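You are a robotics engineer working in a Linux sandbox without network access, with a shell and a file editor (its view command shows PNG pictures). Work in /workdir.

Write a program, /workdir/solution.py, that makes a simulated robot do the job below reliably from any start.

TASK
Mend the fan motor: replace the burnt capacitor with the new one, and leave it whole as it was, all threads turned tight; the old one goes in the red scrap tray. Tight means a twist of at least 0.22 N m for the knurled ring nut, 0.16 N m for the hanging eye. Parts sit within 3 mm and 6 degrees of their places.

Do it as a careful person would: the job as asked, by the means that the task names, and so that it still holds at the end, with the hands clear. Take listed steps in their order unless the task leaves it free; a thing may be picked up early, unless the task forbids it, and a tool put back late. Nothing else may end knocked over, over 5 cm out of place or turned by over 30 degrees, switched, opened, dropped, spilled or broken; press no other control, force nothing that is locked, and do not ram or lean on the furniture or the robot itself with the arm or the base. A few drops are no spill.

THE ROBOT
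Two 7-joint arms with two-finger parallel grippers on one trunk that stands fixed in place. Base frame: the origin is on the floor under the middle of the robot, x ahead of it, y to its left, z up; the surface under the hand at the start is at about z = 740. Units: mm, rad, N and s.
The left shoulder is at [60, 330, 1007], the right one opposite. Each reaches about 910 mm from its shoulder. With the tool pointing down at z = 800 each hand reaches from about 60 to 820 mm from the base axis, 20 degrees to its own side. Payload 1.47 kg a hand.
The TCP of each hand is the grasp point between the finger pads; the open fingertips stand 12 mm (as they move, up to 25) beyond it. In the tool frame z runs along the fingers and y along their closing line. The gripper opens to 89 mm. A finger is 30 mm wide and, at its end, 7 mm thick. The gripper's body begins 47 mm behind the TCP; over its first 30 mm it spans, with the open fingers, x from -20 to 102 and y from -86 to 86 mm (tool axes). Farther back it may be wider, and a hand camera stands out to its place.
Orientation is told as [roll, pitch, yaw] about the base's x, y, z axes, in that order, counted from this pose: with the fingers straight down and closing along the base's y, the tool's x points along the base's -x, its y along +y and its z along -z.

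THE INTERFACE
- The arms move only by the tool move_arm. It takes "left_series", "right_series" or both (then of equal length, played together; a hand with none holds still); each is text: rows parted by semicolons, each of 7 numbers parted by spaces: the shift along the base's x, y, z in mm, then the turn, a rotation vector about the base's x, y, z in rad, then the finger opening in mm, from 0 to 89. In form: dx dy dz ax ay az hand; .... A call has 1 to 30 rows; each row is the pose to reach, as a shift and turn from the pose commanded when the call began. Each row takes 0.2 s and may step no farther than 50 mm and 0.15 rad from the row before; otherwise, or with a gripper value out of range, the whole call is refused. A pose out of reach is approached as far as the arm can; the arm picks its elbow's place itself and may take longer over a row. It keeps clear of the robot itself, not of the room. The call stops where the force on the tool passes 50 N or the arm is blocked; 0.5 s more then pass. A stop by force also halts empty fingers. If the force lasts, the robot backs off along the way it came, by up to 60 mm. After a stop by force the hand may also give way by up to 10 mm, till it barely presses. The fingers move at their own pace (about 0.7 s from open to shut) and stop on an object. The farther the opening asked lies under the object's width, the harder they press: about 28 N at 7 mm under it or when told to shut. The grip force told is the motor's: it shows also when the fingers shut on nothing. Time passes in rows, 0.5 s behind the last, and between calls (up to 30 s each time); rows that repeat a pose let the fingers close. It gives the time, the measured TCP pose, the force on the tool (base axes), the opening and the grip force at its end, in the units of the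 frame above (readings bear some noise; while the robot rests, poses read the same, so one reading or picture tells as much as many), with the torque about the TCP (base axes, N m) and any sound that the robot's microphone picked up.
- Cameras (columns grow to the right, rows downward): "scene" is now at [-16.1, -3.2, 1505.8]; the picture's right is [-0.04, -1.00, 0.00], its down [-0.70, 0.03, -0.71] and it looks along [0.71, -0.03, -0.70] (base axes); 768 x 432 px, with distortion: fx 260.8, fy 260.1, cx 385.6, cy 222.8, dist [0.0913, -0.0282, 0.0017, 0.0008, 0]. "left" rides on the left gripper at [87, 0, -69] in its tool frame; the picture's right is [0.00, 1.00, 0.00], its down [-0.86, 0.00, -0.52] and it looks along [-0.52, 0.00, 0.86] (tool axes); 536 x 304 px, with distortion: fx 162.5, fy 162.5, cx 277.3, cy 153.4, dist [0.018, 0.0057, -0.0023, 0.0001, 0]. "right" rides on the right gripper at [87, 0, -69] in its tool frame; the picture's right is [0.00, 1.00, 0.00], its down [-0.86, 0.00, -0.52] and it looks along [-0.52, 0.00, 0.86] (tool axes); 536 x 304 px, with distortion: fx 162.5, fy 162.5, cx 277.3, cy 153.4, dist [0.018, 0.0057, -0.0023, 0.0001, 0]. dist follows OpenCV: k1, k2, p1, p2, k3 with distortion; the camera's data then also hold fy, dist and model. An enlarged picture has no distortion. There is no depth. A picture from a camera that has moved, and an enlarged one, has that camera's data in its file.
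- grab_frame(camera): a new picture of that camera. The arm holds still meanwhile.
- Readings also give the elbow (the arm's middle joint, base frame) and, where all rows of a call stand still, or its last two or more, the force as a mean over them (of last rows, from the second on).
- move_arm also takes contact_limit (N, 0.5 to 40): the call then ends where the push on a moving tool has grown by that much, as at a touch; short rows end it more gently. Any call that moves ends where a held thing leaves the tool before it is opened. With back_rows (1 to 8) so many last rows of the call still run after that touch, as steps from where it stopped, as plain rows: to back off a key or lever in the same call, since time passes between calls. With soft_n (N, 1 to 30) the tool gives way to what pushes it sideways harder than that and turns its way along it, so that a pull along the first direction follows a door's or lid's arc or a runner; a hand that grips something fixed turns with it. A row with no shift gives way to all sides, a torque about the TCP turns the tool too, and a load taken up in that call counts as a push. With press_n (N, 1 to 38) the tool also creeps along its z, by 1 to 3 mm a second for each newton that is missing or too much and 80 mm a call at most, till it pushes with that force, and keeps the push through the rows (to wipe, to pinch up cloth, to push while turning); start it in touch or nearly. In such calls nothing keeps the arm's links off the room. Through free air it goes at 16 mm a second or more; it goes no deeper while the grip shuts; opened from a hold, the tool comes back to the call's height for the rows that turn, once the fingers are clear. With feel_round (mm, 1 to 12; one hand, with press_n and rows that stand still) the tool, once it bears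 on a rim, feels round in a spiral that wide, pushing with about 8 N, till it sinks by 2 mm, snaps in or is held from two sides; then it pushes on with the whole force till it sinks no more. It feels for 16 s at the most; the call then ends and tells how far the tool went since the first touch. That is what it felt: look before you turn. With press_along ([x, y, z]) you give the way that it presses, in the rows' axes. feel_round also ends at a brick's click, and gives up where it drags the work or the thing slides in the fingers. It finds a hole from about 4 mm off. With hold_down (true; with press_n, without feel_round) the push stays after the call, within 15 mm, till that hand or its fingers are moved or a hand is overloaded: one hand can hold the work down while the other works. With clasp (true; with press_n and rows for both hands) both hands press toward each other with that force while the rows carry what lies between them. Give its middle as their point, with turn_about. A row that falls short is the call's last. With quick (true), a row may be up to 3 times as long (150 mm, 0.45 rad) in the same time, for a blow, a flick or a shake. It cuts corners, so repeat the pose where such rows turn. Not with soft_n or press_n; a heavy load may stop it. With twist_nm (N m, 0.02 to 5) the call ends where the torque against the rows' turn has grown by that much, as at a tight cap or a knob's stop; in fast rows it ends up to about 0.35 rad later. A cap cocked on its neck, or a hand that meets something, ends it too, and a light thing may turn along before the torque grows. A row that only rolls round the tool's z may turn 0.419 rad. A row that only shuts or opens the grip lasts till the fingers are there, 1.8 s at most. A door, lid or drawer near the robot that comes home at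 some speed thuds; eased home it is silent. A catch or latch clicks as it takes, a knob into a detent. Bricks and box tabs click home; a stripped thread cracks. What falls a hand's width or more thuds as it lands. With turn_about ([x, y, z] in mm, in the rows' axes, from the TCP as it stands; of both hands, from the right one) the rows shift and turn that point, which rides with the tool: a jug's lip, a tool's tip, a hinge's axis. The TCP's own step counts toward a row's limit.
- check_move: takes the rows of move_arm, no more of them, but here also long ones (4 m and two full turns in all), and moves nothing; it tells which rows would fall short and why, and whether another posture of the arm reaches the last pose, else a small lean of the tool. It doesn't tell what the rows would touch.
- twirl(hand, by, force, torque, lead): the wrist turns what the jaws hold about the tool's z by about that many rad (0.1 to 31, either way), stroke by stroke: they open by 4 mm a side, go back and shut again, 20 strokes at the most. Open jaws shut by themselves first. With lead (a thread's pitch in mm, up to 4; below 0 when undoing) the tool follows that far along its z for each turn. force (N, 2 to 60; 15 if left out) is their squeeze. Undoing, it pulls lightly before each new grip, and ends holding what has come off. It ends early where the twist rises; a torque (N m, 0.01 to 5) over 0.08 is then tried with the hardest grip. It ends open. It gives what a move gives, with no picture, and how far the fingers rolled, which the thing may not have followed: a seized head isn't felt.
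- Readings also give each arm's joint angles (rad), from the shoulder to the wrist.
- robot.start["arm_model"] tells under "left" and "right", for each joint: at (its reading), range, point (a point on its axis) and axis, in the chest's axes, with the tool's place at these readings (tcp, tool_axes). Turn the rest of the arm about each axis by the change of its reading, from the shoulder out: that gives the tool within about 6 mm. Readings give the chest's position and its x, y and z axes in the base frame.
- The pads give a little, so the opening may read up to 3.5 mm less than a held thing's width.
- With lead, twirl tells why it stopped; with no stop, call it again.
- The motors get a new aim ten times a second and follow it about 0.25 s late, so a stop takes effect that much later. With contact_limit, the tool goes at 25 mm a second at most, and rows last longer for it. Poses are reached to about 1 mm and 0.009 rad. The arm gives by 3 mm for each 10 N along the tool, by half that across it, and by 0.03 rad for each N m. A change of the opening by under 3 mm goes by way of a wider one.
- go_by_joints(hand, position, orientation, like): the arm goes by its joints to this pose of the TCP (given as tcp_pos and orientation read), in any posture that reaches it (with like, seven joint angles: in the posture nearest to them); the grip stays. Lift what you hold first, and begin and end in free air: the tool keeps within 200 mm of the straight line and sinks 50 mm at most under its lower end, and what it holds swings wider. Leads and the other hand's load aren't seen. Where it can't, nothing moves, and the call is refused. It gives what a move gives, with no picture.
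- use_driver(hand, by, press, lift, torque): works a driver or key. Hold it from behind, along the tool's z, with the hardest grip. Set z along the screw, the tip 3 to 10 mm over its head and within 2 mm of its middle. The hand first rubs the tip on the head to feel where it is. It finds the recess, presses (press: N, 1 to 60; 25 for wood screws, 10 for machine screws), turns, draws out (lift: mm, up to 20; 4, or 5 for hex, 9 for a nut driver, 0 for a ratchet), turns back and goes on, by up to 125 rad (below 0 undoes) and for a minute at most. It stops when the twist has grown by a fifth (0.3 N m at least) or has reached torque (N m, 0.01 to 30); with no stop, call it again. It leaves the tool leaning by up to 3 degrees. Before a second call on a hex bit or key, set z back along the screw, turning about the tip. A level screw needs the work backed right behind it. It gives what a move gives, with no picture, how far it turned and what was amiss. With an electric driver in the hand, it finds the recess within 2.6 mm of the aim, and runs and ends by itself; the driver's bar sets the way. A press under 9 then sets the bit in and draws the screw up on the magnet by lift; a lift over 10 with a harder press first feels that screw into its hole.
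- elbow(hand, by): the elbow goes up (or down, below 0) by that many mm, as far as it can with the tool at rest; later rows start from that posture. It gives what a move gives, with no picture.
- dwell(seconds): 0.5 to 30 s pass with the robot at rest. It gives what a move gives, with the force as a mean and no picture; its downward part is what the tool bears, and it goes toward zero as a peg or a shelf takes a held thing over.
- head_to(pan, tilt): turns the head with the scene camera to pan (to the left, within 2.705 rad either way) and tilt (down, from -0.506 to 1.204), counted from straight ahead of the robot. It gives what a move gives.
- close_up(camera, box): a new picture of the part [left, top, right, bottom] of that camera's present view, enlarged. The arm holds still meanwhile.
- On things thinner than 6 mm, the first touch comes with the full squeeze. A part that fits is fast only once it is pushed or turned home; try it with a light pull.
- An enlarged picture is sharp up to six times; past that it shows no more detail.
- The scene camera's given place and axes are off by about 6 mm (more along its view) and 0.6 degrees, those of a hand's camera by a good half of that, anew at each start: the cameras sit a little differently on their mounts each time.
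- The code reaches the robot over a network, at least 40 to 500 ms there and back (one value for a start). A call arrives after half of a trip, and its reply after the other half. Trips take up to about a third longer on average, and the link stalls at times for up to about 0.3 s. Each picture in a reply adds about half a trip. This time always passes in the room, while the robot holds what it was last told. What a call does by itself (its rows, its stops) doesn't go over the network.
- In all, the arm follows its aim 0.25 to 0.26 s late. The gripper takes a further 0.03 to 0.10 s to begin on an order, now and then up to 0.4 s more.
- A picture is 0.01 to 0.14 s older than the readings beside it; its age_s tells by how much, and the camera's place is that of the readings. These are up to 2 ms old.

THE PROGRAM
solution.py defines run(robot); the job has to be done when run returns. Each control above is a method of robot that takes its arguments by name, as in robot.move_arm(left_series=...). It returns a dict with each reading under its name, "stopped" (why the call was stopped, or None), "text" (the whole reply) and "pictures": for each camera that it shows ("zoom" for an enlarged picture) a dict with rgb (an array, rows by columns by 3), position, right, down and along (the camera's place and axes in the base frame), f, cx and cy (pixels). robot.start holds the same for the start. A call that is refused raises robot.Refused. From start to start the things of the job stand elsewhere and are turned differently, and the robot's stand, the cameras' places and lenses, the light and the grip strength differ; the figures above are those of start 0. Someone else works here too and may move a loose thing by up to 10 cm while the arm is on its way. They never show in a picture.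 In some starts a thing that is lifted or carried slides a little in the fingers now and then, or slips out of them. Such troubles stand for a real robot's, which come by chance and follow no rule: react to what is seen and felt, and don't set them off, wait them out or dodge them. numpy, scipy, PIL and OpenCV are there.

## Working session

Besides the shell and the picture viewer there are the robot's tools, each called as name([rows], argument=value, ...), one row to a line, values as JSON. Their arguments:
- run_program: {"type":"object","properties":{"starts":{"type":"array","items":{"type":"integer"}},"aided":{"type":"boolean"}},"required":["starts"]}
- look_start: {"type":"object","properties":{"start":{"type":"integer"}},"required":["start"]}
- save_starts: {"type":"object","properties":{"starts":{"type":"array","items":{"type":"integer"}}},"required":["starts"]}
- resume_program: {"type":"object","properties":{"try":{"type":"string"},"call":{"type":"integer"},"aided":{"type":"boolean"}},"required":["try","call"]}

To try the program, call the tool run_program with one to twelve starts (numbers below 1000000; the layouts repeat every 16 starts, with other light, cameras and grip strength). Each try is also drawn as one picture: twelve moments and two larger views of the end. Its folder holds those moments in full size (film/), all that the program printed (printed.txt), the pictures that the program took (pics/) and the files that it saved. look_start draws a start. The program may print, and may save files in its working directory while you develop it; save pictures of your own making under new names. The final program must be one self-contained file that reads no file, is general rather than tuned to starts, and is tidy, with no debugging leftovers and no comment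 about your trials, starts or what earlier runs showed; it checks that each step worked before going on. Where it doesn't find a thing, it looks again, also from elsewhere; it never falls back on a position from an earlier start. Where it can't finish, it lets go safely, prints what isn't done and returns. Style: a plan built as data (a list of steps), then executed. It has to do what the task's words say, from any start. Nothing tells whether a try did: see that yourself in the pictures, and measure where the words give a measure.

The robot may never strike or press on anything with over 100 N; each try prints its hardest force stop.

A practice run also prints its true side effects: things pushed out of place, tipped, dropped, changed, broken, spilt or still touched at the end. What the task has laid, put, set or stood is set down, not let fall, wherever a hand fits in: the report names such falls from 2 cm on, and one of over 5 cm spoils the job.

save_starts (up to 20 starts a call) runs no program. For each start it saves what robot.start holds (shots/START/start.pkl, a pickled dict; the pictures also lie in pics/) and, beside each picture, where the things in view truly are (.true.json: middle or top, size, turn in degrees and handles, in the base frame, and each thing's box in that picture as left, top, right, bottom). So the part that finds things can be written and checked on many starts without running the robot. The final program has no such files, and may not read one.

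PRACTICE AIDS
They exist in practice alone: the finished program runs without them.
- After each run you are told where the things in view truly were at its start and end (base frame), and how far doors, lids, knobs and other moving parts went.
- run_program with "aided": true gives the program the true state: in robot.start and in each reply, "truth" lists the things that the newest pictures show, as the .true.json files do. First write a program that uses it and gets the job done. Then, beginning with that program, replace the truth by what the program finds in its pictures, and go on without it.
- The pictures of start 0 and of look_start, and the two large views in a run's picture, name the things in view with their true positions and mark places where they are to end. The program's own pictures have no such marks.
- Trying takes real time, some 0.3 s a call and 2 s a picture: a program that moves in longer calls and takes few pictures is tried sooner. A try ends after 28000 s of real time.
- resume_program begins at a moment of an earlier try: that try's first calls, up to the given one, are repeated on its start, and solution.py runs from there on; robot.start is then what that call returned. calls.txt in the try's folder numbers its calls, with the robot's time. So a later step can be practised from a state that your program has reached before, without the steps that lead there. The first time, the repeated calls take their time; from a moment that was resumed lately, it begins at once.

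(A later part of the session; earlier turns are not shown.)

run_program(starts=[76,87,79,80], aided=true)

```text
start 76: the program ran to its end; ended at 1214 s after 583 calls; force stops 0; side effects: none; picture: runs/046_start76/film.png
truly, at the start (base frame, mm): canopy middle [700.0, 150.0, 840.0], turned -90.0 degrees; new capacitor middle [720.0, -40.0, 754.0], turned 134.0 degrees; knurled ring nut middle [700.0, 150.0, 884.0], turned -90.0 degrees; hanging eye middle [700.0, 150.0, 920.0], turned -90.0 degrees; fan scrap tray top [730.0, -210.0, 744.0], turned -90.0 degrees
truly, at the end (base frame, mm): canopy middle [700.0, 150.0, 840.0], turned -91.0 degrees; new capacitor middle [669.0, 150.0, 820.0], turned -90.0 degrees; knurled ring nut middle [700.0, 150.0, 884.0], turned -167.0 degrees; hanging eye middle [700.0, 150.0, 920.0], turned 94.0 degrees; burnt capacitor middle [731.0, -211.0, 758.0], turned 90.0 degrees; fan scrap tray top [731.0, -211.0, 744.0], turned -90.0 degrees
[215] Trouble: the burnt capacitor slipped out of the fingers.
[348] Trouble: the clip did not go home.
[583] The fan motor is mended.

start 87: the program ran to its end; ended at 923 s after 516 calls; force stops 0; side effects: none; picture: runs/046_start87/film.png
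truly, at the start (base frame, mm): canopy middle [600.0, 200.0, 840.0], turned -90.0 degrees; new capacitor middle [390.0, 156.0, 754.0], turned -159.0 degrees; knurled ring nut middle [600.0, 200.0, 884.0], turned -90.0 degrees; hanging eye middle [600.0, 200.0, 920.0], turned -90.0 degrees; fan scrap tray top [630.0, -160.0, 744.0], turned -90.0 degrees
truly, at the end (base frame, mm): canopy middle [601.0, 200.0, 840.0], turned -90.0 degrees; new capacitor middle [569.0, 200.0, 820.0], turned -90.0 degrees; knurled ring nut middle [600.0, 200.0, 884.0], turned -152.0 degrees; hanging eye middle [600.0, 200.0, 920.0], turned 96.0 degrees; burnt capacitor middle [628.0, -159.0, 758.0], turned -90.0 degrees; fan scrap tray top [630.0, -160.0, 744.0], turned -90.0 degrees
[516] The fan motor is mended.

start 79: the program ran to its end; ended at 851 s after 479 calls; force stops 0; side effects: none; picture: runs/046_start79/film.png
truly, at the start (base frame, mm): canopy middle [650.0, 150.0, 840.0], turned -90.0 degrees; new capacitor middle [711.0, -26.0, 754.0], turned -177.0 degrees; knurled ring nut middle [650.0, 150.0, 884.0], turned -90.0 degrees; hanging eye middle [650.0, 150.0, 920.0], turned -90.0 degrees; fan scrap tray top [611.0, -168.0, 744.0], turned -179.0 degrees
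truly, at the end (base frame, mm): canopy middle [651.0, 150.0, 840.0], turned -90.0 degrees; new capacitor middle [619.0, 150.0, 820.0], turned -90.0 degrees; knurled ring nut middle [650.0, 150.0, 884.0], turned 164.0 degrees; hanging eye middle [650.0, 150.0, 920.0], turned 96.0 degrees; burnt capacitor middle [608.0, -171.0, 758.0], turned -177.0 degrees; fan scrap tray top [611.0, -168.0, 744.0], turned -179.0 degrees
[479] The fan motor is mended.

start 80: the program ran to its end; ended at 978 s after 490 calls; force stops 0; side effects: none; picture: runs/046_start80/film.png
truly, at the start (base frame, mm): canopy middle [700.0, 150.0, 840.0], turned -90.0 degrees; new capacitor middle [556.0, 76.0, 754.0], turned -96.0 degrees; knurled ring nut middle [700.0, 150.0, 884.0], turned -90.0 degrees; hanging eye middle [700.0, 150.0, 920.0], turned -90.0 degrees; fan scrap tray top [730.0, -210.0, 744.0], turned -90.0 degrees
truly, at the end (base frame, mm): canopy middle [700.0, 149.0, 840.0], turned -90.0 degrees; new capacitor middle [669.0, 150.0, 820.0], turned -91.0 degrees; knurled ring nut middle [700.0, 150.0, 884.0], turned -166.0 degrees; hanging eye middle [700.0, 150.0, 920.0], turned 88.0 degrees; burnt capacitor middle [735.0, -206.0, 758.0], turned -90.0 degrees; fan scrap tray top [730.0, -210.0, 744.0], turned -90.0 degrees
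[490] The fan motor is mended.
```

```bash
cd /workdir; grep -n "=====\|TOP\|OFFERED\|PRINT" runs/046_start76/log.txt | cut -c1-120 | sed -n 14,40p; cat dev/short.py
```

```text
89:76 t=163.9 l [3: 0 0 6 0 0 0 0]{'contact_limit': 6} p=[699.6, 150.5, 943.2] o=[0.0, 0.0, -0.703] F=[-0.6, 1.7, -0.4] 
96:83 t=176.3 l [3: 0 0 6 0 0 0 0]{'contact_limit': 6} p=[700.1, 149.9, 945.1] o=[0.001, -0.002, -0.717] F=[0.0, -0.2, -
109:95 t=197.9 l [15: -0 -0 -36.1 0 0 0 0]{'contact_limit': 4.0} p=[501.5, 150.8, 786.0] o=[0.002, 0.005, -1.236] F=[0.1
112:   # ===== put_aside ring nut
121:106 t=222.0 l [3: 0 0 6 0 0 0 0]{'contact_limit': 6} p=[700.1, 150.0, 904.7] o=[0.0, 0.002, -0.777] F=[-2.0, 0.1, -1
127:112 t=234.9 l [3: 0 0 6 0 0 0 0]{'contact_limit': 6} p=[700.3, 149.8, 906.1] o=[0.004, 0.001, -0.818] F=[-0.5, -2.6,
134:119 t=249.2 l [3: 0 0 6 0 0 0 0]{'contact_limit': 6} p=[700.5, 149.8, 908.0] o=[0.0, -0.009, -0.829] F=[4.9, -1.2, -
141:126 t=263.1 l [3: 0 0 6 0 0 0 0]{'contact_limit': 6} p=[700.8, 149.2, 908.8] o=[-0.005, 0.002, -0.832] F=[0.0, 0.1, 
146:131 t=275.0 l [3: 0 0 6 0 0 0 0]{'contact_limit': 6} p=[700.4, 150.0, 910.0] o=[-0.002, -0.002, -0.834] F=[-1.3, -0.
152:137 t=288.2 l [3: 0 0 6 0 0 0 0]{'contact_limit': 6} p=[699.9, 150.2, 910.8] o=[0.0, 0.002, -0.838] F=[-1.8, 3.2, -0
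157:142 t=299.8 l [3: 0 0 6 0 0 0 0]{'contact_limit': 6} p=[699.6, 150.3, 912.7] o=[0.0, 0.002, -0.841] F=[-0.9, 0.0, -1
168:152 t=321.7 l [16: -0 -0 -39.5 0 0 0 0]{'contact_limit': 4.0} p=[676.2, 344.4, 766.6] o=[0.005, 0.004, -0.843] F=[-0
171:   # ===== put_aside canopy
185:167 t=356.2 l [16: -0 -0 -39.5 0 0 0 0]{'contact_limit': 4.0} p=[500.8, 327.5, 823.5] o=[0.003, 0.0, 1.297] F=[-0.3,
188:   # ===== see_socket
194:   # ===== put_aside clip
208:186 t=391.9 l [16: -0 -0 -38.4 0 0 0 0]{'contact_limit': 4.0} p=[501.1, 38.9, 776.9] o=[-0.004, 0.007, 0.515] F=[0.4
211:   # ===== scrap
224:200 t=418.1 l [15: -0 -0 -36 0 0 0 0]{'contact_limit': 4.0} p=[545.7, -53.8, 775.9] o=[-0.003, 0.004, 0.52] F=[-0.5,
242:   # PRINT Trouble: the burnt capacitor slipped out of the fingers.
280:246 t=533.9 r [15: -0 -0 -36.8 0 0 0 0]{'contact_limit': 4.0} p=[732.8, -210.9, 779.4] o=[-0.003, 0.007, 3.14] F=[0.
289:   # ===== mount new capacitor
304:264 t=564.5 r [16: -0 -0 -38.6 0 0 0 0]{'contact_limit': 4.0} p=[546.5, -56.5, 777.8] o=[0.003, 0.197, -2.372] F=[0.
330:288 t=618.6 l [7: -0 -0 -16 0 0 0 0]{'contact_limit': 4.0} p=[670.1, 150.3, 846.6] o=[-0.009, 0.002, -0.007] F=[0.4,
332:   # OFFERED new capacitor [1.1, 0.1, 0.0]
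337:294 t=630.0 l [10: -0 -0 -24 0 0 0 8]{'contact_limit': 4.0} p=[668.8, 150.8, 858.9] o=[0.007, 0.005, -0.005] F=[-0.8
340:   # TOP new capacitor -0.5 snapped True
import sys,re
# compact view of a log: short.py file from to
f=sys.argv[1]; a=int(sys.argv[2]) if len(sys.argv)>2 else 0; b=int(sys.argv[3]) if len(sys.argv)>3 else 10**9
n=0
for l in open(f):
    m=re.match(r'(\d+) ',l)
    if m: n=int(m.group(1))
    if a<=n<=b:
        l=l.rstrip().replace(', ',',').replace("'",'').replace('contact_limit','cl').replace('changed by as much as was asked','cl')
        l=re.sub(r' o=\[([^,]*),([^,]*),([^\]]*)\]',lambda m:' yaw=%.2f'%float(m.group(3))+('' if abs(float(m.group(1)))+abs(float(m.group(2)))<0.02 else ' tilt=%s,%s'%(m.group(1),m.group(2))),l)
        l=re.sub(r' T=\[[^,]*,[^,]*,([^\]]*)\]',r' Tz=\1',l)
        l=re.sub(r'F=\[([^\]]*)\]',lambda m:'F='+','.join('%.0f'%float(v) for v in m.group(1).split(',')),l)
        print(l[:260])
```

```bash
cd /workdir; python3 dev/short.py runs/046_start76/log.txt 298 385 | sed 's/ j=\[[^]]*\]//' | cut -c1-230
```

```text
298 t=635.9 l [1: -9.22 -6.87 3.54 0.0011 -0.0009 0.103 89] p=[660.6,144.1,954.1] yaw=0.10 F=0,-0,-0 Tz=-0.02 op=89.1 j7=-2.44
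299 t=639.7 l [15: -157 -110 -116 -0.0028 -0.0052 1.96 89] p=[501.6,34.4,841.2] yaw=2.06 F=-0,-0,0 Tz=0.01 op=89.1 j7=-0.24
300 close_up  {camera: left,box: [197,104,347,189]}
301 t=643.7 l [12: 2.65 7.08 -3.1 0.0015 0.0054 1.6 89] p=[504.8,40.2,837.3] yaw=-2.62 F=0,0,-0 Tz=0.03 op=89.1 j7=1.22
302 close_up  {camera: left,box: [195,106,349,193]}
   # FIT clip 2 views [500.4,37.7,740.2] tilt 0 levels [740.0] score 1.99 o 0.82 f 0.87 GOOD ERR [0.4,-0.3,0.2] yaw -0 true tilt 0 at [500.0,38.0,756.0] cpu 4.1
   # PICK clip left tool [0.0,0.0,36.0] lean 0.00 width 52 tipping 0.00
303 t=650.1 l [1: -4.38 -2.51 -25.3 0.0046 -0.002 0.0015 66] p=[501.4,37.9,811.3] yaw=-2.63 F=1,0,0 Tz=0.0 op=66.0 j7=1.26
304 t=652.7 l [8: -0.977 -0.209 -35.1 -0.0037 0.0025 0.0025 66]{cl: 8} p=[499.2,37.8,777.6] yaw=-2.62 F=-0,-0,0 Tz=0.01 op=66.0 j7=1.30
305 t=653.8 l [1: 0.978 -0.087 -1.11 -0.0026 0.0013 -0.0044 66] p=[499.5,38.2,777.1] yaw=-2.63 F=0,1,1 Tz=0.0 op=66.0 j7=1.28
306 t=654.9 l [1: 0.738 -0.407 -0.714 0.0043 0.0006 0.0036 66] p=[501.9,38.2,776.9] yaw=-2.62 F=0,0,0 Tz=-0.03 op=66.0 j7=1.29
307 t=656.0 l [1: -1.18 -0.407 -0.554 -0.0006 -0.0022 -0.0028 66] p=[500.2,36.9,775.4] yaw=-2.62 F=0,1,-0 Tz=0.01 op=66.0 j7=1.29
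308 t=657.9 l [1: 0 0 0 0 0 0 0] p=[500.2,36.9,775.1] yaw=-2.62 F=1,1,0 Tz=-0.01 op=51.8 j7=1.29
309 t=659.4 l [3: 0 0 22 0 0 0 0] p=[499.9,37.7,798.0] yaw=-2.62 F=0,0,0 Tz=0.02 op=51.8 j7=1.27
310 t=664.3 l [20: 126 83.1 67.5 -0.004 -0.0043 -2.71 0] p=[626.2,120.5,865.1] yaw=0.95 F=-0,-1,-1 Tz=-0.02 op=51.8 j7=-1.51
311 t=666.6 l [7: 43.5 29.4 24 -0.0018 -0.0056 -0.951 0] p=[669.8,150.0,888.8] yaw=-0.01 F=-0,0,-0 Tz=0.01 op=51.8 j7=-2.50
312 t=667.9 l [2: -0.0571 -0.115 -5.7 0.003 -0.004 0.0042 0]{cl: 8} p=[669.7,149.5,883.3] yaw=-0.00 F=-0,0,-1 Tz=-0.02 op=51.8 j7=-2.49
313 t=671.4 l [13: -0 -0 -30.2 0 0 0 0]{cl: 4.0} p=[669.9,150.8,851.9] yaw=-0.00 F=0,0,0 Tz=-0.02 op=51.8 j7=-2.48
314 t=672.7 l [1: -0.126 -0.732 0.961 0.0024 0.0024 0.0025 0] p=[669.3,149.3,853.0] yaw=-0.00 F=0,-0,0 Tz=0.0 op=51.8 j7=-2.48
315 t=673.9 l [1: 0.354 0.468 0.0809 -0.0048 -0.0048 0.0025 0] p=[669.4,150.3,853.8] yaw=0.01 F=0,0,0 Tz=0.01 op=51.8 j7=-2.47
316 t=675.0 l [1: 0.274 -0.332 -0.559 0.0024 0.0024 -0.0047 0] p=[669.5,149.2,852.9] yaw=-0.00 F=1,-0,0 Tz=0.01 op=51.8 j7=-2.47
317 t=676.5 l [7: -0 -0 -16 0 0 0 0]{cl: 4.0} p=[669.8,149.3,851.3] yaw=-0.00 F=0,0,1 Tz=-0.04 op=51.8 j7=-2.47 STOP row 3 cl; the c
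318 t=679.4 l [10: 0 0 0 0 0 0 0]{press_n: 18.0,soft_n: 3} p=[671.5,146.4,849.6] yaw=0.00 tilt=0.042,-0.007 F=2,-1,16 Tz=-0.02 op=51.8 j7=-2.45
319 t=684.1 l [3: 0 0 0 0 0 0 0]{press_n: 18.0,feel_round: 5} p=[674.1,150.3,843.4] yaw=0.01 F=-0,0,2 Tz=0.02 op=51.8 j7=-2.48 STOP row 3 it sank and bears again,or is held from t [the left tool went since the first to
   # OFFERED clip [4.3,-0.1,2.3]
320 t=685.4 l [1: 0 0 0 0 0 0 66] p=[673.5,149.7,842.1] yaw=0.01 F=-1,1,-1 Tz=-0.01 op=66.2 j7=-2.48
321 t=687.0 l [3: -4.34 0.148 36.1 0.017 0.0022 -0 66] p=[670.3,150.5,879.3] yaw=0.01 F=-0,-0,0 Tz=-0.02 op=66.2 j7=-2.49
322 t=688.5 l [1: 0 0 0 0 0 0 8] p=[670.8,150.1,879.3] yaw=0.01 F=0,-0,0 Tz=-0.02 op=8.4 j7=-2.48
323 t=689.6 l [1: -1.32 -0.202 -0.858 0.0016 0.0016 -0.0016 8] p=[668.7,150.3,878.3] yaw=0.01 F=0,1,0 Tz=0.03 op=8.4 j7=-2.48
324 t=692.4 l [10: -0 -0 -24 0 0 0 8]{cl: 4.0} p=[669.4,149.1,862.6] yaw=0.01 F=-0,-0,0 Tz=0.01 op=8.4 j7=-2.48 STOP row 9 cl; the c
325 t=694.5 l [6: 0 0 0 0 0 0 8]{press_n: 18.0} p=[670.6,148.9,861.8] yaw=0.01 F=-3,1,17 Tz=0.05 op=8.4 j7=-2.47
326 t=695.8 l [2: 0 0 20 0 0 0 8] p=[668.8,149.2,868.8] yaw=0.01 F=-0,-1,-0 Tz=-0.01 op=8.4 j7=-2.48
   # TOP clip -1.4 snapped False
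327 t=697.6 l [2: 0 0 84.4 0 0 0 89] p=[668.0,148.6,953.9] yaw=0.01 F=0,0,0 Tz=0.0 op=88.6 j7=-2.54
328 t=701.1 l [13: 3.46 -41.8 -4.42 0.197 -0.161 1.48 89] p=[672.1,109.1,948.6] yaw=1.49 tilt=0.03,-0.231 F=0,1,-0 Tz=0.0 op=88.6 j7=-1.06
329 t=702.2 l [1: -0.425 -5.76 -31.3 0.0184 -0.0295 0.111 89] p=[672.1,104.5,917.3] yaw=1.61 tilt=-0.005,-0.246 F=0,-0,1 Tz=0.01 op=88.6 j7=-0.90
330 close_up  {camera: left,box: [205,112,350,194]}
331 t=706.5 l [14: -23.5 44.4 8.46 -0.195 0.193 -1.59 89] p=[648.7,145.8,926.4] yaw=0.00 F=0,0,0 Tz=0.04 op=88.6 j7=-2.49
332 close_up  {camera: left,box: [208,106,351,187]}
   # FIT clip 2 views [673.6,150.7,804.4] tilt 1 levels [802.0,806.0,813.0] score 2.11 o 0.85 f 0.89 GOOD ERR [0.8,0.5,-1.6] yaw -0 true tilt 0 at [673.0,150.0,822.0] cpu 5.8
333 t=714.4 l [2: 24.9 4.88 -45.2 -0.004 0.002 0.0083 66] p=[674.7,148.6,878.2] yaw=0.01 F=-0,-0,0 Tz=0.0 op=66.3 j7=-2.50
334 t=715.5 l [1: -1.06 2.08 -1.71 0.004 -0.001 -0.0017 66]{cl: 8} p=[673.1,152.8,876.3] yaw=0.01 F=0,0,-1 Tz=0.03 op=66.3 j7=-2.49
335 t=716.6 l [1: 0.429 -1.69 0.152 -0.004 -0.0016 -0.003 66] p=[673.7,151.3,877.8] yaw=0.01 F=-0,-1,-0 Tz=0.02 op=66.3 j7=-2.50
336 t=719.1 l [8: -0.0642 -0.618 -37.4 0.004 0 0.0053 66]{cl: 8} p=[673.0,150.2,842.0] yaw=0.01 F=1,0,0 Tz=0.0 op=66.3 j7=-2.48
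337 t=720.4 l [1: 0.509 0.386 -1.26 -0.004 -0.0016 -0.003 66] p=[673.6,150.5,842.0] yaw=0.01 F=-2,1,4 Tz=0.05 op=66.3 j7=-2.47
338 t=721.4 l [1: 0.0286 0.146 -1.26 -0.0033 0.008 -0.003 66] p=[673.1,150.4,841.8] yaw=0.01 F=-2,1,3 Tz=0.03 op=66.3 j7=-2.48
339 t=722.6 l [1: 0.429 0.226 -1.1 0.0024 0.0024 0.0042 66] p=[673.2,150.4,841.8] yaw=0.01 F=-1,-0,6 Tz=-0.07 op=66.3 j7=-2.48
340 t=724.4 l [1: 0 0 0 0 0 0 0] p=[673.1,150.4,841.6] yaw=0.01 F=-3,-0,6 Tz=-0.01 op=52.1 j7=-2.48
341 t=726.6 l [6: 0 0 9 0 0 0 0] p=[672.8,150.7,846.7] yaw=0.01 F=0,-3,-1 Tz=-0.02 op=52.1 j7=-2.49
342 t=728.3 l [4: -3.85 -0.895 38.7 0 0 0 0] p=[669.4,151.6,884.9] yaw=0.01 F=-0,0,-0 Tz=0.01 op=52.1 j7=-2.50
   # SET clip [500.0,40.0,740.2] yaw -2.61
343 t=729.6 l [1: 0 0 6.88 0 0 0 0] p=[668.2,152.3,893.0] yaw=0.01 F=-1,0,-0 Tz=-0.03 op=52.1 j7=-2.49
344 t=730.9 l [1: -28.6 -20.3 -1.81 0.0014 -0.0033 0.0916 0] p=[640.7,132.2,890.5] yaw=0.10 F=1,-1,0 Tz=0.01 op=52.1 j7=-2.35
345 t=733.0 l [5: -142 -92.4 -88.1 -0.0033 -0.0217 0.432 0] p=[499.5,36.4,802.8] yaw=0.53 tilt=-0.011,-0.014 F=-0,1,1 Tz=0.04 op=52.1 j7=-1.58
346 t=736.5 l [15: -0 -0 -37.4 0 0 0 0]{cl: 4.0} p=[498.6,37.6,775.9] yaw=0.53 tilt=-0.011,-0.012 F=0,0,0 Tz=-0.01 op=52.1 j7=-1.55 STOP row 13 cl; the
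347 t=737.9 l [1: 0 0 0 0 0 0 64] p=[498.5,37.6,775.9] yaw=0.53 tilt=-0.011,-0.012 F=-0,-1,0 Tz=0.0 op=64.1 j7=-1.55
348 t=739.4 l [3: 0 0 45 0 0 0 64] p=[498.3,40.2,821.3] yaw=0.53 tilt=-0.011,-0.012 F=1,-0,-0 Tz=-0.03 op=64.1 j7=-1.61
   # PRINT Trouble: the clip did not go home.
349 t=742.8 l [12: 4.29 -6.43 16.8 -0.0096 0.0152 1.54 89] p=[505.2,30.9,838.6] yaw=2.08 F=-0,-1,0 Tz=0.01 op=88.8 j7=-0.23
350 close_up  {camera: left,box: [198,110,350,196]}
351 t=746.7 l [12: -1.73 10.2 -0.5 0.0016 -0.0027 1.6 89] p=[502.6,41.4,836.4] yaw=-2.61 F=0,-0,-1 Tz=0.0 op=88.8 j7=1.24
352 close_up  {camera: left,box: [197,106,351,194]}
   # FIT clip 2 views [500.2,37.2,740.2] tilt 0 levels [740.0] score 2.02 o 0.84 f 0.87 GOOD ERR [1.2,-0.8,0.2] yaw 0 true tilt 0 at [499.0,38.0,756.0] cpu 3.6
   # PICK clip left tool [0.0,0.0,36.0] lean 0.00 width 52 tipping 0.00
353 t=752.6 l [1: -2.44 -4.23 -24.4 0.0017 0.001 -0.0075 66] p=[499.8,37.3,813.0] yaw=-2.62 F=-0,1,-0 Tz=0.01 op=65.8 j7=1.26
354 t=755.1 l [8: 0.356 -0.131 -36.8 -0.0002 -0.0036 0.0015 66]{cl: 8} p=[499.9,37.3,776.1] yaw=-2.62 F=-0,-0,0 Tz=0.02 op=65.8 j7=1.29
355 t=757.1 l [1: 0 0 0 0 0 0 0] p=[499.7,37.3,776.0] yaw=-2.62 F=-1,-0,0 Tz=0.01 op=52.1 j7=1.29
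356 t=758.6 l [3: 0 0 22 0 0 0 0] p=[500.4,37.0,799.2] yaw=-2.62 F=0,0,-0 Tz=0.0 op=52.1 j7=1.27
357 t=763.6 l [20: 125 83.6 67.3 0.0036 0.0031 -2.72 0] p=[625.2,122.2,864.8] yaw=0.95 F=0,0,-0 Tz=0.01 op=52.1 j7=-1.52
358 t=766.0 l [7: 44.3 27.6 25.2 -0.0014 0.0074 -0.954 0] p=[669.0,149.1,890.5] yaw=-0.00 F=0,-0,0 Tz=0.0 op=52.1 j7=-2.50
359 t=767.3 l [2: 0.484 0.707 -6.5 0.002 0.001 -0.0038 0]{cl: 8} p=[669.5,149.5,882.9] yaw=-0.01 F=-0,0,1 Tz=0.02 op=52.1 j7=-2.50
360 t=770.6 l [12: -0 -0 -28.9 0 0 0 0]{cl: 4.0} p=[669.6,149.6,855.1] yaw=-0.01 F=-1,0,-1 Tz=-0.01 op=52.1 j7=-2.49
361 t=771.9 l [1: -0.093 0.165 -0.879 0.0016 0.0008 0.0025 0] p=[669.3,149.4,853.9] yaw=-0.01 F=0,0,-0 Tz=-0.03 op=52.1 j7=-2.49
362 t=773.0 l [1: 0.147 0.325 0.0805 -0.0024 -0.0032 0.0025 0] p=[669.2,149.4,854.0] yaw=-0.01 F=1,-1,-0 Tz=-0.03 op=52.1 j7=-2.49
363 t=774.1 l [1: 0.227 0.325 0.0005 -0.0024 -0.0032 0.0025 0] p=[668.9,150.0,854.3] yaw=-0.01 F=0,1,-0 Tz=-0.03 op=52.1 j7=-2.48
364 t=776.3 l [7: -0 -0 -16 0 0 0 0]{cl: 4.0} p=[668.8,150.1,846.3] yaw=-0.00 F=-2,1,0 Tz=0.0 op=52.1 j7=-2.48 STOP row 6 cl; the c [heard: snap]
365 t=779.1 l [10: 0 0 0 0 0 0 0]{press_n: 18.0,soft_n: 3} p=[668.6,150.0,846.2] yaw=-0.00 F=-4,1,19 Tz=-0.03 op=52.1 j7=-2.48
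   # OFFERED clip [-0.6,0.2,4.2]
366 t=780.9 l [1: 0 0 0 0 0 0 66] p=[668.6,150.1,846.1] yaw=-0.00 F=-1,0,-1 Tz=0.02 op=66.2 j7=-2.48
367 t=782.4 l [3: 0.556 -0.252 32.1 -0.002 0.005 0 66] p=[666.7,152.6,865.1] yaw=-0.00 F=-0,0,0 Tz=0.04 op=66.2 j7=-2.50
368 t=783.4 l [1: 2.46 -2.75 13.1 -0.0001 -0.017 0 66] p=[668.9,149.5,877.9] yaw=-0.00 F=-0,1,-1 Tz=-0.03 op=66.2 j7=-2.50
369 t=785.0 l [1: 0 0 0 0 0 0 8] p=[669.0,149.4,878.2] yaw=-0.00 F=-1,0,-0 Tz=0.0 op=8.4 j7=-2.50
370 t=787.7 l [10: -0 -0 -24 0 0 0 8]{cl: 4.0} p=[669.5,148.5,862.7] yaw=-0.00 F=-1,1,2 Tz=0.02 op=8.4 j7=-2.49 STOP row 9 cl; the c
371 t=790.3 l [6: 0 0 0 0 0 0 8]{press_n: 18.0} p=[671.6,147.5,861.2] yaw=-0.00 F=-2,1,15 Tz=-0.01 op=8.7 j7=-2.49
372 t=791.6 l [2: 0 0 20 0 0 0 8] p=[670.1,148.0,870.2] yaw=-0.00 F=-0,0,-0 Tz=0.01 op=8.2 j7=-2.50
   # TOP clip -2.0 snapped True
   # ===== mount canopy
373 t=793.5 l [2: 0 0 83 0 0 0 89] p=[670.8,148.4,953.2] yaw=-0.01 F=-0,-0,0 Tz=0.0 op=88.4 j7=-2.55
374 t=798.6 l [20: -101 123 -30.9 -0.0047 -0.0095 2.79 89] p=[568.3,271.7,923.1] yaw=2.79 F=0,-1,0 Tz=0.03 op=88.4 j7=-0.14
375 t=802.2 l [14: -69.2 85.3 -22.5 -0.0062 -0.0015 1.95 89] p=[499.2,357.0,900.1] yaw=-1.54 F=1,-1,0 Tz=0.01 op=88.4 j7=1.53
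376 close_up  {camera: left,box: [154,75,399,213]}
377 t=806.3 l [12: 31 -29 0.532 0.0016 0.0016 -1.6 89] p=[530.2,328.3,900.9] yaw=3.13 F=0,0,0 Tz=0.04 op=88.4 j7=0.02
378 close_up  {camera: left,box: [157,74,399,212]}
   # FIT canopy 2 views [499.6,326.5,740.2] tilt 0 levels [740.0] score 1.36 o 0.70 f 0.95 GOOD ERR [-0.4,-0.5,0.2] yaw 5 true tilt 0 at [500.0,327.0,778.0] cpu 2.6
   # PICK canopy left tool [0.0,0.0,83.0] lean 0.00 width 39.5 tipping 0.00
379 t=810.9 l [2: -30.6 -1.81 -43.2 0 0 0.0113 58] p=[496.7,328.4,856.1] yaw=3.14 F=-0,0,0 Tz=0.02 op=57.5 j7=0.02
380 t=812.0 l [1: 2.29 -1.53 1.25 0 0 -0.0006 58] p=[500.1,326.1,858.2] yaw=3.14 F=-0,-0,0 Tz=-0.01 op=57.5 j7=0.03
381 t=814.2 l [7: -0.538 0.393 -35 0 0 -0.0007 58]{cl: 8} p=[501.3,324.9,824.7] yaw=3.14 F=-0,-0,-0 Tz=-0.02 op=57.5 j7=0.09
382 t=815.3 l [1: -1.39 1.27 -1.19 0 0 -0.0006 58] p=[499.7,327.2,823.1] yaw=3.14 F=1,0,0 Tz=0.01 op=57.5 j7=0.08
383 t=816.4 l [1: -0.111 -0.566 0.0858 0 0 -0.0022 58] p=[498.7,325.9,822.9] yaw=3.14 F=0,0,0 Tz=0.0 op=57.5 j7=0.09
384 t=817.5 l [1: 0.689 0.474 0.246 0 0 -0.0006 58] p=[499.9,325.9,823.2] yaw=3.14 F=-1,1,1 Tz=0.01 op=57.5 j7=0.09
385 t=819.3 l [1: 0 0 0 0 0 0 0] p=[499.9,325.8,823.2] yaw=3.14 F=0,1,-0 Tz=-0.04 op=40.6 j7=0.09
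```

```bash
cd /workdir; cat dev/inject.py; cat dev/natural.py; for s in 1 18 31 33; do echo "== $s"; grep -n "INJECT\|slipped\|nowhere" runs/044_start$s/log.txt | cut -c1-200 | head -12; done
```

```text
# dev only: lets carried parts fall now and then, to exercise the recoveries
import os as _os, re as _re
_seed = int(abs(sum(sum(v) for k, v in [(0, [0])])))
_state = dict(rng=None, count={})
_play = Hand.play
def _dropping_play(self, rows, **options):
    if _state['rng'] is None:
        _state['rng'] = np.random.default_rng(int(abs(sum(self.robot.start['left_tcp_pos']) * 10 + self.robot.start['pictures']['scene']['f'] * 100)))
    rng, part = _state['rng'], self.load
    length = np.linalg.norm(rows[-1][:2])
    if part and not options and length > 40 and _state['count'].get(part.name, 0) < 1 and rng.random() < DROP_RATE * min(length, 200) / 200 and part.name in DROP_PARTS:
        _state['count'][part.name] = _state['count'].get(part.name, 0) + 1
        k = rng.integers(len(rows))
        rows = rows[:k + 3]
        text = "; ".join(" ".join(f"{v:.4f}" for v in [*row, min(self.load_width + 24, 89) if i >= k else self.grip]) for i, row in enumerate(rows))
        LOG.say('INJECT', part.name, 'at', np.round((self.pose @ self.hold).pos + rows[k][:3]))
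        self.read(self.robot.move_arm(**{self.side + "_series": text}))
        return _play(self, [[0.0] * 6] * 3) if False else _dropped(self)
    return _play(self, rows, **options)
def _dropped(self):
    part, self.load = self.load, None
    raise Dropped(part, self.pose @ self.hold)
Hand.play = _dropping_play
DROP_RATE = 0.6
DROP_PARTS = ('hanging eye', 'ring nut', 'clip', 'burnt capacitor', 'new capacitor', 'canopy')
import sys,re,glob,collections
cnt=collections.Counter(); tries=0
for run in sorted(sum((glob.glob(f'runs/{p}*') for p in sys.argv[1:]),[])):
    try: L=open(run+'/log.txt').read().split('\n')
    except FileNotFoundError:
        tries+=1
        for l in open(run+'/printed.txt'):
            m=re.search(r'the (.*) slipped',l)
            if m: cnt[m.group(1)]+=1
        continue
    tries+=1; step=''
    for i,l in enumerate(L):
        if '=====' in l: step=l.split('===== ')[1]
        m=re.search(r'PRINT Trouble: the (.*) slipped',l)
        if m and not any('INJECT' in k for k in L[i-3:i]):
            cnt[m.group(1)]+=1
            j=i-1
            while j>0 and not re.search(r'\[1: 0 0 0 0 0 0 0\] ',L[j]): j-=1
            t=lambda k: float(re.search(r't=(\S+)',k).group(1))
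            calls=[k for k in L[j:i] if ' t=' in k]
            k=next((n for n,c in enumerate(calls) if float(re.search(r'op=(\S+)',c).group(1))<5),len(calls)-1)
            p=lambda c: re.search(r'p=(\[[^\]]*\])',c).group(1)
            nxt=next((re.search(r'true tilt.*\]',x).group(0) for x in L[i:] if 'true tilt' in x and m.group(1) in x),'')
            print(run[5:],step[:24],'| call',k,'dt %.1f-%.1f'%(t(calls[k-1])-t(calls[0]),t(calls[k])-t(calls[0])),p(calls[k-1]),p(calls[k]),'|',nxt)
print(tries,cnt)
== 1
175:   # INJECT ring nut at [560. 125. 927.]
177:   # PRINT Trouble: the ring nut slipped out of the fingers.
216:   # PRINT Trouble: the ring nut is nowhere to be seen.
255:   # PRINT Trouble: the ring nut is nowhere to be seen.
293:   # PRINT Trouble: the ring nut is nowhere to be seen.
331:   # PRINT Trouble: the ring nut is nowhere to be seen.
370:   # PRINT Trouble: the ring nut is nowhere to be seen.
409:   # PRINT Trouble: the ring nut is nowhere to be seen.
== 18
180:   # INJECT ring nut at [596.  72. 928.]
182:   # PRINT Trouble: the ring nut slipped out of the fingers.
222:   # INJECT canopy at [478. 128. 874.]
224:   # PRINT Trouble: the canopy slipped out of the fingers.
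299:   # PRINT Trouble: the canopy is nowhere to be seen.
370:   # PRINT Trouble: the canopy is nowhere to be seen.
444:   # PRINT Trouble: the canopy is nowhere to be seen.
518:   # PRINT Trouble: the canopy is nowhere to be seen.
592:   # PRINT Trouble: the canopy is nowhere to be seen.
666:   # PRINT Trouble: the canopy is nowhere to be seen.
== 31
180:   # INJECT ring nut at [604. 127. 927.]
182:   # PRINT Trouble: the ring nut slipped out of the fingers.
224:   # INJECT canopy at [552. 202. 902.]
226:   # PRINT Trouble: the canopy slipped out of the fingers.
295:   # PRINT Trouble: the canopy is nowhere to be seen.
371:   # PRINT Trouble: the canopy is nowhere to be seen.
442:   # PRINT Trouble: the canopy is nowhere to be seen.
531:   # PRINT Trouble: the canopy is nowhere to be seen.
607:   # PRINT Trouble: the canopy is nowhere to be seen.
685:   # PRINT Trouble: the canopy is nowhere to be seen.
== 33
173:   # INJECT ring nut at [572. 151. 927.]
175:   # PRINT Trouble: the ring nut slipped out of the fingers.
214:   # PRINT Trouble: the ring nut is nowhere to be seen.
253:   # PRINT Trouble: the ring nut is nowhere to be seen.
292:   # PRINT Trouble: the ring nut is nowhere to be seen.
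332:   # PRINT Trouble: the ring nut is nowhere to be seen.
371:   # PRINT Trouble: the ring nut is nowhere to be seen.
410:   # PRINT Trouble: the ring nut is nowhere to be seen.
```

```bash
cd /workdir; python3 dev/natural.py 02 03 04 2>&1 | cut -c1-200 | tail -50; python3 dev/short.py runs/046_start87/log.txt 128 175 | sed 's/ j=\[[^]]*\]//' | cut -c1-150 | grep -v "^   #" | head -50
```

```text
022_start32 scrap | call 4 dt 4.1-6.5 [668.3, 148.3, 953.3] [470.4, 107.1, 799.9] | 
022_start39 put_aside ring nut | call 4 dt 7.0-8.2 [600.7, 199.1, 946.2] [600.0, 199.5, 946.5] | true tilt 0 at [644.0, 392.0, 746.0]
022_start39 mount hanging eye | call 2 dt 1.6-5.6 [404.2, 265.1, 808.4] [521.5, 225.3, 928.3] | true tilt 0 at [484.0, 236.0, 766.0]
022_start44 mount clip | call 2 dt 1.3-6.1 [500.1, 57.7, 798.8] [596.7, 110.5, 880.7] | true tilt 90 at [497.0, 74.0, 746.0]
023_start56 put_aside ring nut | call 8 dt 10.2-12.4 [563.3, 342.8, 792.1] [563.4, 343.4, 776.6] | true tilt 0 at [557.0, 338.0, 746.0]
024_start58 mount ring nut | call 2 dt 1.5-2.7 [523.0, 427.0, 792.0] [523.0, 427.5, 791.8] | true tilt 0 at [530.0, 424.0, 746.0]
025_start29 mount clip | call 4 dt 5.9-8.2 [663.5, 335.7, 794.9] [663.4, 334.6, 778.3] | true tilt 90 at [656.0, 325.0, 746.0]
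025_start46 put_aside canopy | call 2 dt 1.8-3.4 [650.1, 199.7, 894.3] [650.1, 199.8, 921.9] | true tilt 135 at [363.0, 12.0, 41.0]
025_start57 put_aside canopy | call 2 dt 2.2-4.2 [650.5, 199.3, 894.9] [649.9, 199.4, 926.3] | true tilt 0 at [421.0, 346.0, 778.0]
025_start57 mount new capacitor | call 2 dt 1.6-4.7 [530.0, -68.1, 798.4] [610.2, 170.0, 950.4] | true tilt 0 at [576.0, 58.0, 754.0]
027_start68 scrap | call 3 dt 3.6-4.8 [569.7, 249.2, 866.0] [571.6, 249.2, 871.5] | true tilt 0 at [569.0, 250.0, 821.0]
027_start74 mount clip | call 2 dt 1.3-6.5 [469.2, 200.1, 798.4] [594.9, 264.4, 880.5] | true tilt 90 at [508.0, 233.0, 746.0]
027_start74 mount hanging eye | call 2 dt 1.2-4.3 [499.7, 296.5, 809.1] [614.7, 298.1, 923.9] | true tilt 102 at [535.0, 337.0, 749.0]
032_start14 put_aside ring nut | call 3 dt 5.3-6.8 [650.1, 199.8, 919.7] [648.6, 200.2, 945.3] | true tilt 0 at [593.0, 29.0, 746.0]
032_start14 put_aside ring nut | call 8 dt 12.2-13.7 [601.5, 26.5, 832.8] [601.2, 27.2, 831.9] | true tilt 0 at [593.0, 29.0, 746.0]
032_start14 mount canopy | call 2 dt 1.4-3.7 [418.0, 343.7, 845.3] [569.0, 241.9, 1007.4] | true tilt 0 at [473.0, 267.0, 778.0]
032_start14 mount canopy | call 2 dt 1.4-2.6 [419.2, 57.3, 845.4] [421.6, 59.2, 847.3] | true tilt 0 at [422.0, 66.0, 778.0]
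032_start4 mount canopy | call 2 dt 1.3-3.6 [368.2, 106.8, 844.7] [524.5, 222.6, 1011.8] | true tilt 0 at [440.0, 155.0, 778.0]
032_start5 mount hanging eye | call 2 dt 1.2-3.1 [404.0, 201.4, 808.4] [450.0, 199.8, 857.8] | true tilt 102 at [389.0, 239.0, 749.0]
032_start9 put_aside clip | call 5 dt 5.0-7.3 [591.2, 181.9, 890.2] [452.9, 87.9, 802.6] | true tilt 90 at [403.0, 88.0, 746.0]
034_start1 mount new capacitor | call 2 dt 1.2-4.7 [420.5, -41.0, 793.1] [442.6, -36.0, 793.3] | true tilt 90 at [409.0, -42.0, 749.0]
034_start1 mount new capacitor | call 3 dt 3.2-5.5 [567.6, 151.1, 952.6] [569.8, 149.1, 919.3] | true tilt 2 at [569.0, 150.0, 827.0]
034_start5 put_aside canopy | call 5 dt 6.2-7.3 [568.1, 206.1, 1006.4] [568.2, 206.1, 1006.2] | true tilt 45 at [566.0, 195.0, 871.0]
034_start5 put_aside clip | call 5 dt 5.9-7.3 [528.9, 415.5, 790.4] [529.1, 415.7, 790.4] | true tilt 90 at [514.0, 458.0, 746.0]
034_start7 mount new capacitor | call 2 dt 1.2-3.7 [389.4, 155.9, 797.3] [429.4, 166.6, 832.7] | true tilt 0 at [408.0, 160.0, 754.0]
034_start9 mount ring nut | call 3 dt 2.2-3.3 [490.1, 248.7, 834.1] [497.5, 246.3, 843.9] | true tilt 0 at [507.0, 268.0, 746.0]
038_start12 topple hanging eye | call 6 dt 8.3-11.1 [673.8, 150.4, 976.6] [524.7, 150.0, 896.1] | 
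040_start0 mount clip | call 2 dt 1.2-3.2 [468.5, 103.7, 798.8] [509.4, 112.5, 816.0] | true tilt 0 at [474.0, 107.0, 756.0]
040_start12 mount hanging eye | call 2 dt 1.6-4.4 [515.8, 104.8, 808.6] [608.7, 126.3, 915.0] | true tilt 0 at [556.0, 114.0, 766.0]
040_start14 mount canopy | call 1 dt 0.0-2.3 [417.9, 360.0, 823.5] [417.7, 359.7, 845.5] | true tilt 0 at [421.0, 361.0, 778.0]
040_start5 mount hanging eye | call 3 dt 1.9-3.1 [449.4, 201.7, 834.7] [472.0, 201.4, 881.3] | true tilt 0 at [465.0, 207.0, 766.0]
042_start0 righted | call 0 dt 2.5-0.0 [561.4, 379.1, 847.9] [562.3, 378.2, 825.7] | 
043_start0 overturn | call 2 dt 1.2-3.4 [564.7, 536.4, 845.5] [507.5, 513.2, 844.8] | true tilt 0 at [551.0, 530.0, 778.0]
043_start4 overturn | call 3 dt 6.0-7.3 [309.0, 25.2, 842.5] [299.0, 20.0, 840.2] | true tilt 180 at [277.0, 6.0, 778.0]
043_start4 righted | call 2 dt 1.4-5.1 [356.9, 19.9, 792.0] [353.5, 19.4, 875.9] | true tilt 135 at [386.0, 19.0, 781.0]
043_start5 overturn | call 2 dt 1.8-4.0 [599.9, 199.5, 892.6] [599.5, 198.6, 936.5] | 
043_start5 overturn | call 8 dt 15.7-18.0 [520.8, 465.9, 895.1] [515.7, 494.7, 840.5] | 
044_start13 scrap | call 5 dt 5.9-7.1 [385.5, 22.7, 799.8] [386.1, 22.4, 796.6] | true tilt 0 at [390.0, 17.0, 754.0]
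044_start22 mount hanging eye | call 3 dt 2.6-3.9 [503.5, 304.4, 800.4] [503.8, 304.4, 799.7] | true tilt 102 at [504.0, 305.0, 749.0]
044_start7 mount ring nut | call 3 dt 2.3-3.7 [428.5, 256.2, 832.6] [428.2, 256.4, 832.2] | true tilt 0 at [432.0, 223.0, 746.0]
046_start76 scrap | call 2 dt 1.5-3.6 [547.0, -50.3, 797.3] [724.0, -212.1, 893.9] | true tilt 180 at [498.0, -132.0, 754.0]
141 Counter({'canopy': 14, 'ring nut': 12, 'hanging eye': 11, 'clip': 6, 'new capacitor': 6, 'burnt capacitor': 4})
128 t=233.2 l [13: 0 0 0 0 0 -5.24 52] p=[600.4,200.1,908.9] yaw=0.34 F=-0,0,0 Tz=0.02 op=52.5 j7=-2.47
129 t=234.3 l [1: 0 0 0 0 0 0 0] p=[600.1,200.1,909.1] yaw=0.34 F=1,-1,0 Tz=0.01 op=34.9 j7=-2.47
130 t=237.9 l [13: 0 0 1.25 0 0 5.22 0]{soft_n: 2} p=[600.1,199.9,910.0] yaw=-0.72 F=-0,-0,1 Tz=0.01 op=34.9 j7=2.57
131 t=239.3 l [3: 0 0 6 0 0 0 0]{cl: 6} p=[600.1,199.9,910.1] yaw=-0.72 F=-1,-0,-1 Tz=0.04 op=34.9 j7=2.57 STOP row 3 cl; the c
132 t=240.4 l [1: 0 0 0 0 0 0 52] p=[600.2,198.7,910.2] yaw=-0.72 F=0,-0,0 Tz=-0.02 op=51.9 j7=2.57
133 t=243.6 l [13: 0 0 0 0 0 -5.24 52] p=[599.4,200.6,910.5] yaw=0.33 F=1,0,-0 Tz=-0.02 op=51.9 j7=-2.48
134 t=244.6 l [1: 0.774 -0.562 -0.451 0.0025 0.0026 0.0002 52] p=[601.4,199.5,909.7] yaw=0.33 F=0,-0,0 Tz=0.01 op=51.9 j7=-2.47
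135 t=245.5 l [1: -0.826 0.318 0.189 0.0018 -0.0053 -0.0022 52] p=[599.9,199.4,909.3] yaw=0.33 F=-1,-0,-1 Tz=0.0 op=51.9 j7=-2.48
136 t=246.7 l [1: 0 0 0 0 0 0 0] p=[600.3,200.1,910.0] yaw=0.33 F=0,0,1 Tz=0.01 op=34.6 j7=-2.48
137 t=250.4 l [13: 0 0 1.25 0 0 5.23 0]{soft_n: 2} p=[600.2,199.7,911.1] yaw=-0.73 F=1,-1,1 Tz=0.0 op=34.6 j7=2.57
138 t=251.7 l [3: 0 0 6 0 0 0 0]{cl: 6} p=[600.2,199.7,911.1] yaw=-0.73 F=-0,0,-0 Tz=-0.04 op=34.6 j7=2.57 STOP row 3 cl; the c
139 t=252.8 l [1: 0 0 0 0 0 0 52] p=[600.3,200.7,911.1] yaw=-0.73 F=1,0,1 Tz=-0.01 op=52.1 j7=2.57
140 t=256.0 l [13: 0 0 0 0 0 -5.24 52] p=[600.1,199.0,911.7] yaw=0.32 F=1,0,0 Tz=0.02 op=52.1 j7=-2.48
141 t=256.9 l [1: 0.214 0.718 -0.412 0.001 0.002 0.0018 52] p=[600.3,200.6,911.9] yaw=0.32 F=-1,0,-1 Tz=-0.01 op=52.1 j7=-2.48
142 t=257.7 l [1: 0.0543 -0.562 -0.572 0.0013 0.0013 -0.0014 52] p=[601.3,199.6,911.1] yaw=0.32 F=1,0,1 Tz=0.02 op=52.1 j7=-2.48
143 t=259.5 l [1: 0 0 0 0 0 0 0] p=[600.9,200.1,910.8] yaw=0.32 F=-0,0,1 Tz=-0.03 op=34.9 j7=-2.47
144 t=263.1 l [13: 0 0 1.25 0 0 5.22 0]{soft_n: 2} p=[600.5,199.3,911.9] yaw=-0.74 F=1,-4,0 Tz=-0.04 op=34.9 j7=2.57
145 t=264.3 l [3: 0 0 6 0 0 0 0]{cl: 6} p=[600.5,199.3,911.9] yaw=-0.74 F=-0,-1,-0 Tz=0.04 op=34.9 j7=2.57 STOP row 2 cl; the c
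146 t=265.3 l [1: 0 0 0 0 0 0 52] p=[599.8,200.3,912.2] yaw=-0.74 F=-1,-1,0 Tz=-0.02 op=52.5 j7=2.57
147 t=268.6 l [13: 0 0 0 0 0 -5.24 52] p=[598.9,199.6,912.3] yaw=0.30 F=-0,0,-1 Tz=-0.01 op=52.2 j7=-2.48
148 t=269.4 l [1: 1.17 0.238 0.105 -0.0063 0.0014 0.0025 52] p=[601.0,199.7,912.5] yaw=0.30 F=-0,0,-0 Tz=0.0 op=52.2 j7=-2.49
149 t=270.4 l [1: -0.506 0.158 -0.0552 0.0015 0.0005 0.0018 52] p=[601.0,199.7,912.3] yaw=0.30 F=0,-0,-1 Tz=-0.01 op=52.2 j7=-2.48
150 t=271.5 l [1: 0 0 0 0 0 0 0] p=[601.0,200.1,912.1] yaw=0.31 F=1,0,1 Tz=0.03 op=34.9 j7=-2.49
151 t=275.1 l [13: 0 0 1.25 0 0 5.24 0]{soft_n: 2} p=[600.5,199.7,913.2] yaw=-0.73 F=1,-2,-0 Tz=-0.01 op=34.9 j7=2.58
152 t=276.4 l [3: 0 0 6 0 0 0 0]{cl: 6} p=[599.5,200.4,919.3] yaw=-0.74 F=0,-1,1 Tz=0.0 op=34.9 j7=2.57
153 t=277.6 l [3: 1.2 -0.858 26.2 0 0 0 0] p=[600.3,199.5,945.3] yaw=-0.74 F=-1,-0,-1 Tz=0.01 op=34.9 j7=2.58
154 t=278.6 l [1: 0 0 8.29 0 0 0 0] p=[600.5,199.2,953.7] yaw=-0.74 F=0,-1,-1 Tz=0.01 op=34.9 j7=2.58
155 t=279.7 l [2: -11.9 43.5 -0.31 0.0011 0.0012 -0 0] p=[589.0,242.2,954.5] yaw=-0.74 F=-1,-0,-1 Tz=0.02 op=34.9 j7=2.52
156 t=280.8 l [2: -14.6 53.3 -49.7 -0.0031 -0.0019 0 0] p=[574.8,294.6,906.8] yaw=-0.73 F=0,0,0 Tz=-0.03 op=34.9 j7=2.42
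157 t=282.2 l [4: -26.3 96.9 -116 0.0063 0.001 -0.005 0] p=[547.5,391.5,787.6] yaw=-0.75 F=0,-0,-1 Tz=0.01 op=34.9 j7=2.14
158 t=285.2 l [14: -0 -0 -34.1 0 0 0 0]{cl: 4.0} p=[548.9,392.1,765.4] yaw=-0.74 F=1,0,-0 Tz=0.01 op=34.9 j7=2.12 STOP row 12 cl; the
159 t=286.3 l [1: 0 0 0 0 0 0 48] p=[548.9,392.1,765.5] yaw=-0.74 F=1,0,-0 Tz=0.01 op=48.2 j7=2.12
160 t=287.5 l [3: 0 0 45 0 0 0 48] p=[547.9,392.9,809.4] yaw=-0.74 F=-0,-0,0 Tz=-0.01 op=48.2 j7=2.15
161 t=291.4 l [16: 23.6 -86.9 94 -0.0135 0.013 -2.14 58] p=[573.5,305.5,904.0] yaw=-2.88 F=0,-0,0 Tz=0.03 op=58.2 j7=0.30
162 t=295.9 l [19: 26.9 -106 47.2 -0.0056 0.0015 -2.62 58] p=[599.9,200.9,951.1] yaw=0.78 F=-0,0,0 Tz=-0.01 op=58.2 j7=-2.06
163 t=297.9 l [7: 0.468 -1 -31.5 -0.0007 0.0007 0.0031 58]{cl: 8} p=[599.4,200.4,921.5] yaw=0.79 F=0,-0,0 Tz=-0.03 op=58.2 j7=-2.05
164 t=300.2 l [8: 0.968 -0.502 -36.4 -0.0014 0.0014 -0.0079 58]{cl: 8} p=[600.1,199.3,884.1] yaw=0.78 F=0,0,-0 Tz=-0.01 op=58.2 j7=-2.04
165 t=301.0 l [1: 0.214 0.478 0.797 -0.0023 0 0.0009 58] p=[600.6,199.1,884.8] yaw=0.78 F=1,-1,0 Tz=0.0 op=58.2 j7=-2.04
166 t=301.9 l [1: -0.186 0.638 0.237 -0.0011 0.0011 0.0009 58] p=[600.6,200.3,884.6] yaw=0.78 F=0,0,-0 Tz=-0.04 op=58.2 j7=-2.04
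167 t=303.7 l [1: 0 0 0 0 0 0 0] p=[600.7,200.2,885.8] yaw=0.79 F=1,0,2 Tz=-0.02 op=39.1 j7=-2.05
168 t=305.5 l [6: 0 0 9 0 0 0 0] p=[600.4,199.7,893.5] yaw=0.78 F=0,-0,-1 Tz=-0.02 op=39.1 j7=-2.05
169 t=307.2 l [5: 0.0598 0.741 42.3 0 0 0 0] p=[598.9,201.5,937.5] yaw=0.79 F=0,1,-0 Tz=0.0 op=39.1 j7=-2.06
170 t=308.8 l [5: -27.6 5.96 36.3 0 0 0 0] p=[572.1,207.1,972.0] yaw=0.79 F=-1,0,-0 Tz=-0.04 op=39.1 j7=-2.09
171 t=310.3 l [4: -2.75 0.831 33.8 0 0 0 0] p=[570.0,207.5,1006.7] yaw=0.78 F=-0,-1,-0 Tz=-0.02 op=39.1 j7=-2.09
172 t=311.4 l [2: -41.5 -49.7 5.14 0.0002 -0.0002 0 0] p=[528.8,157.8,1011.5] yaw=0.79 F=0,0,-0 Tz=0.01 op=39.1 j7=-1.99
173 t=313.2 l [6: -125 -149 -163 0 0 -0.003 0] p=[402.0,8.8,848.9] yaw=0.78 F=0,-0,0 Tz=-0.04 op=39.1 j7=-1.52
174 t=316.4 l [15: -0 -0 -37.1 0 0 0 0]{cl: 4.0} p=[405.0,8.7,824.0] yaw=0.78 F=-0,-0,1 Tz=-0.02 op=39.1 j7=-1.49 STOP row 12 cl; the
175 t=317.4 l [1: 0 0 0 0 0 0 51.5] p=[405.0,8.7,824.1] yaw=0.78 F=-1,0,0 Tz=-0.03 op=51.4 j7=-1.49
```

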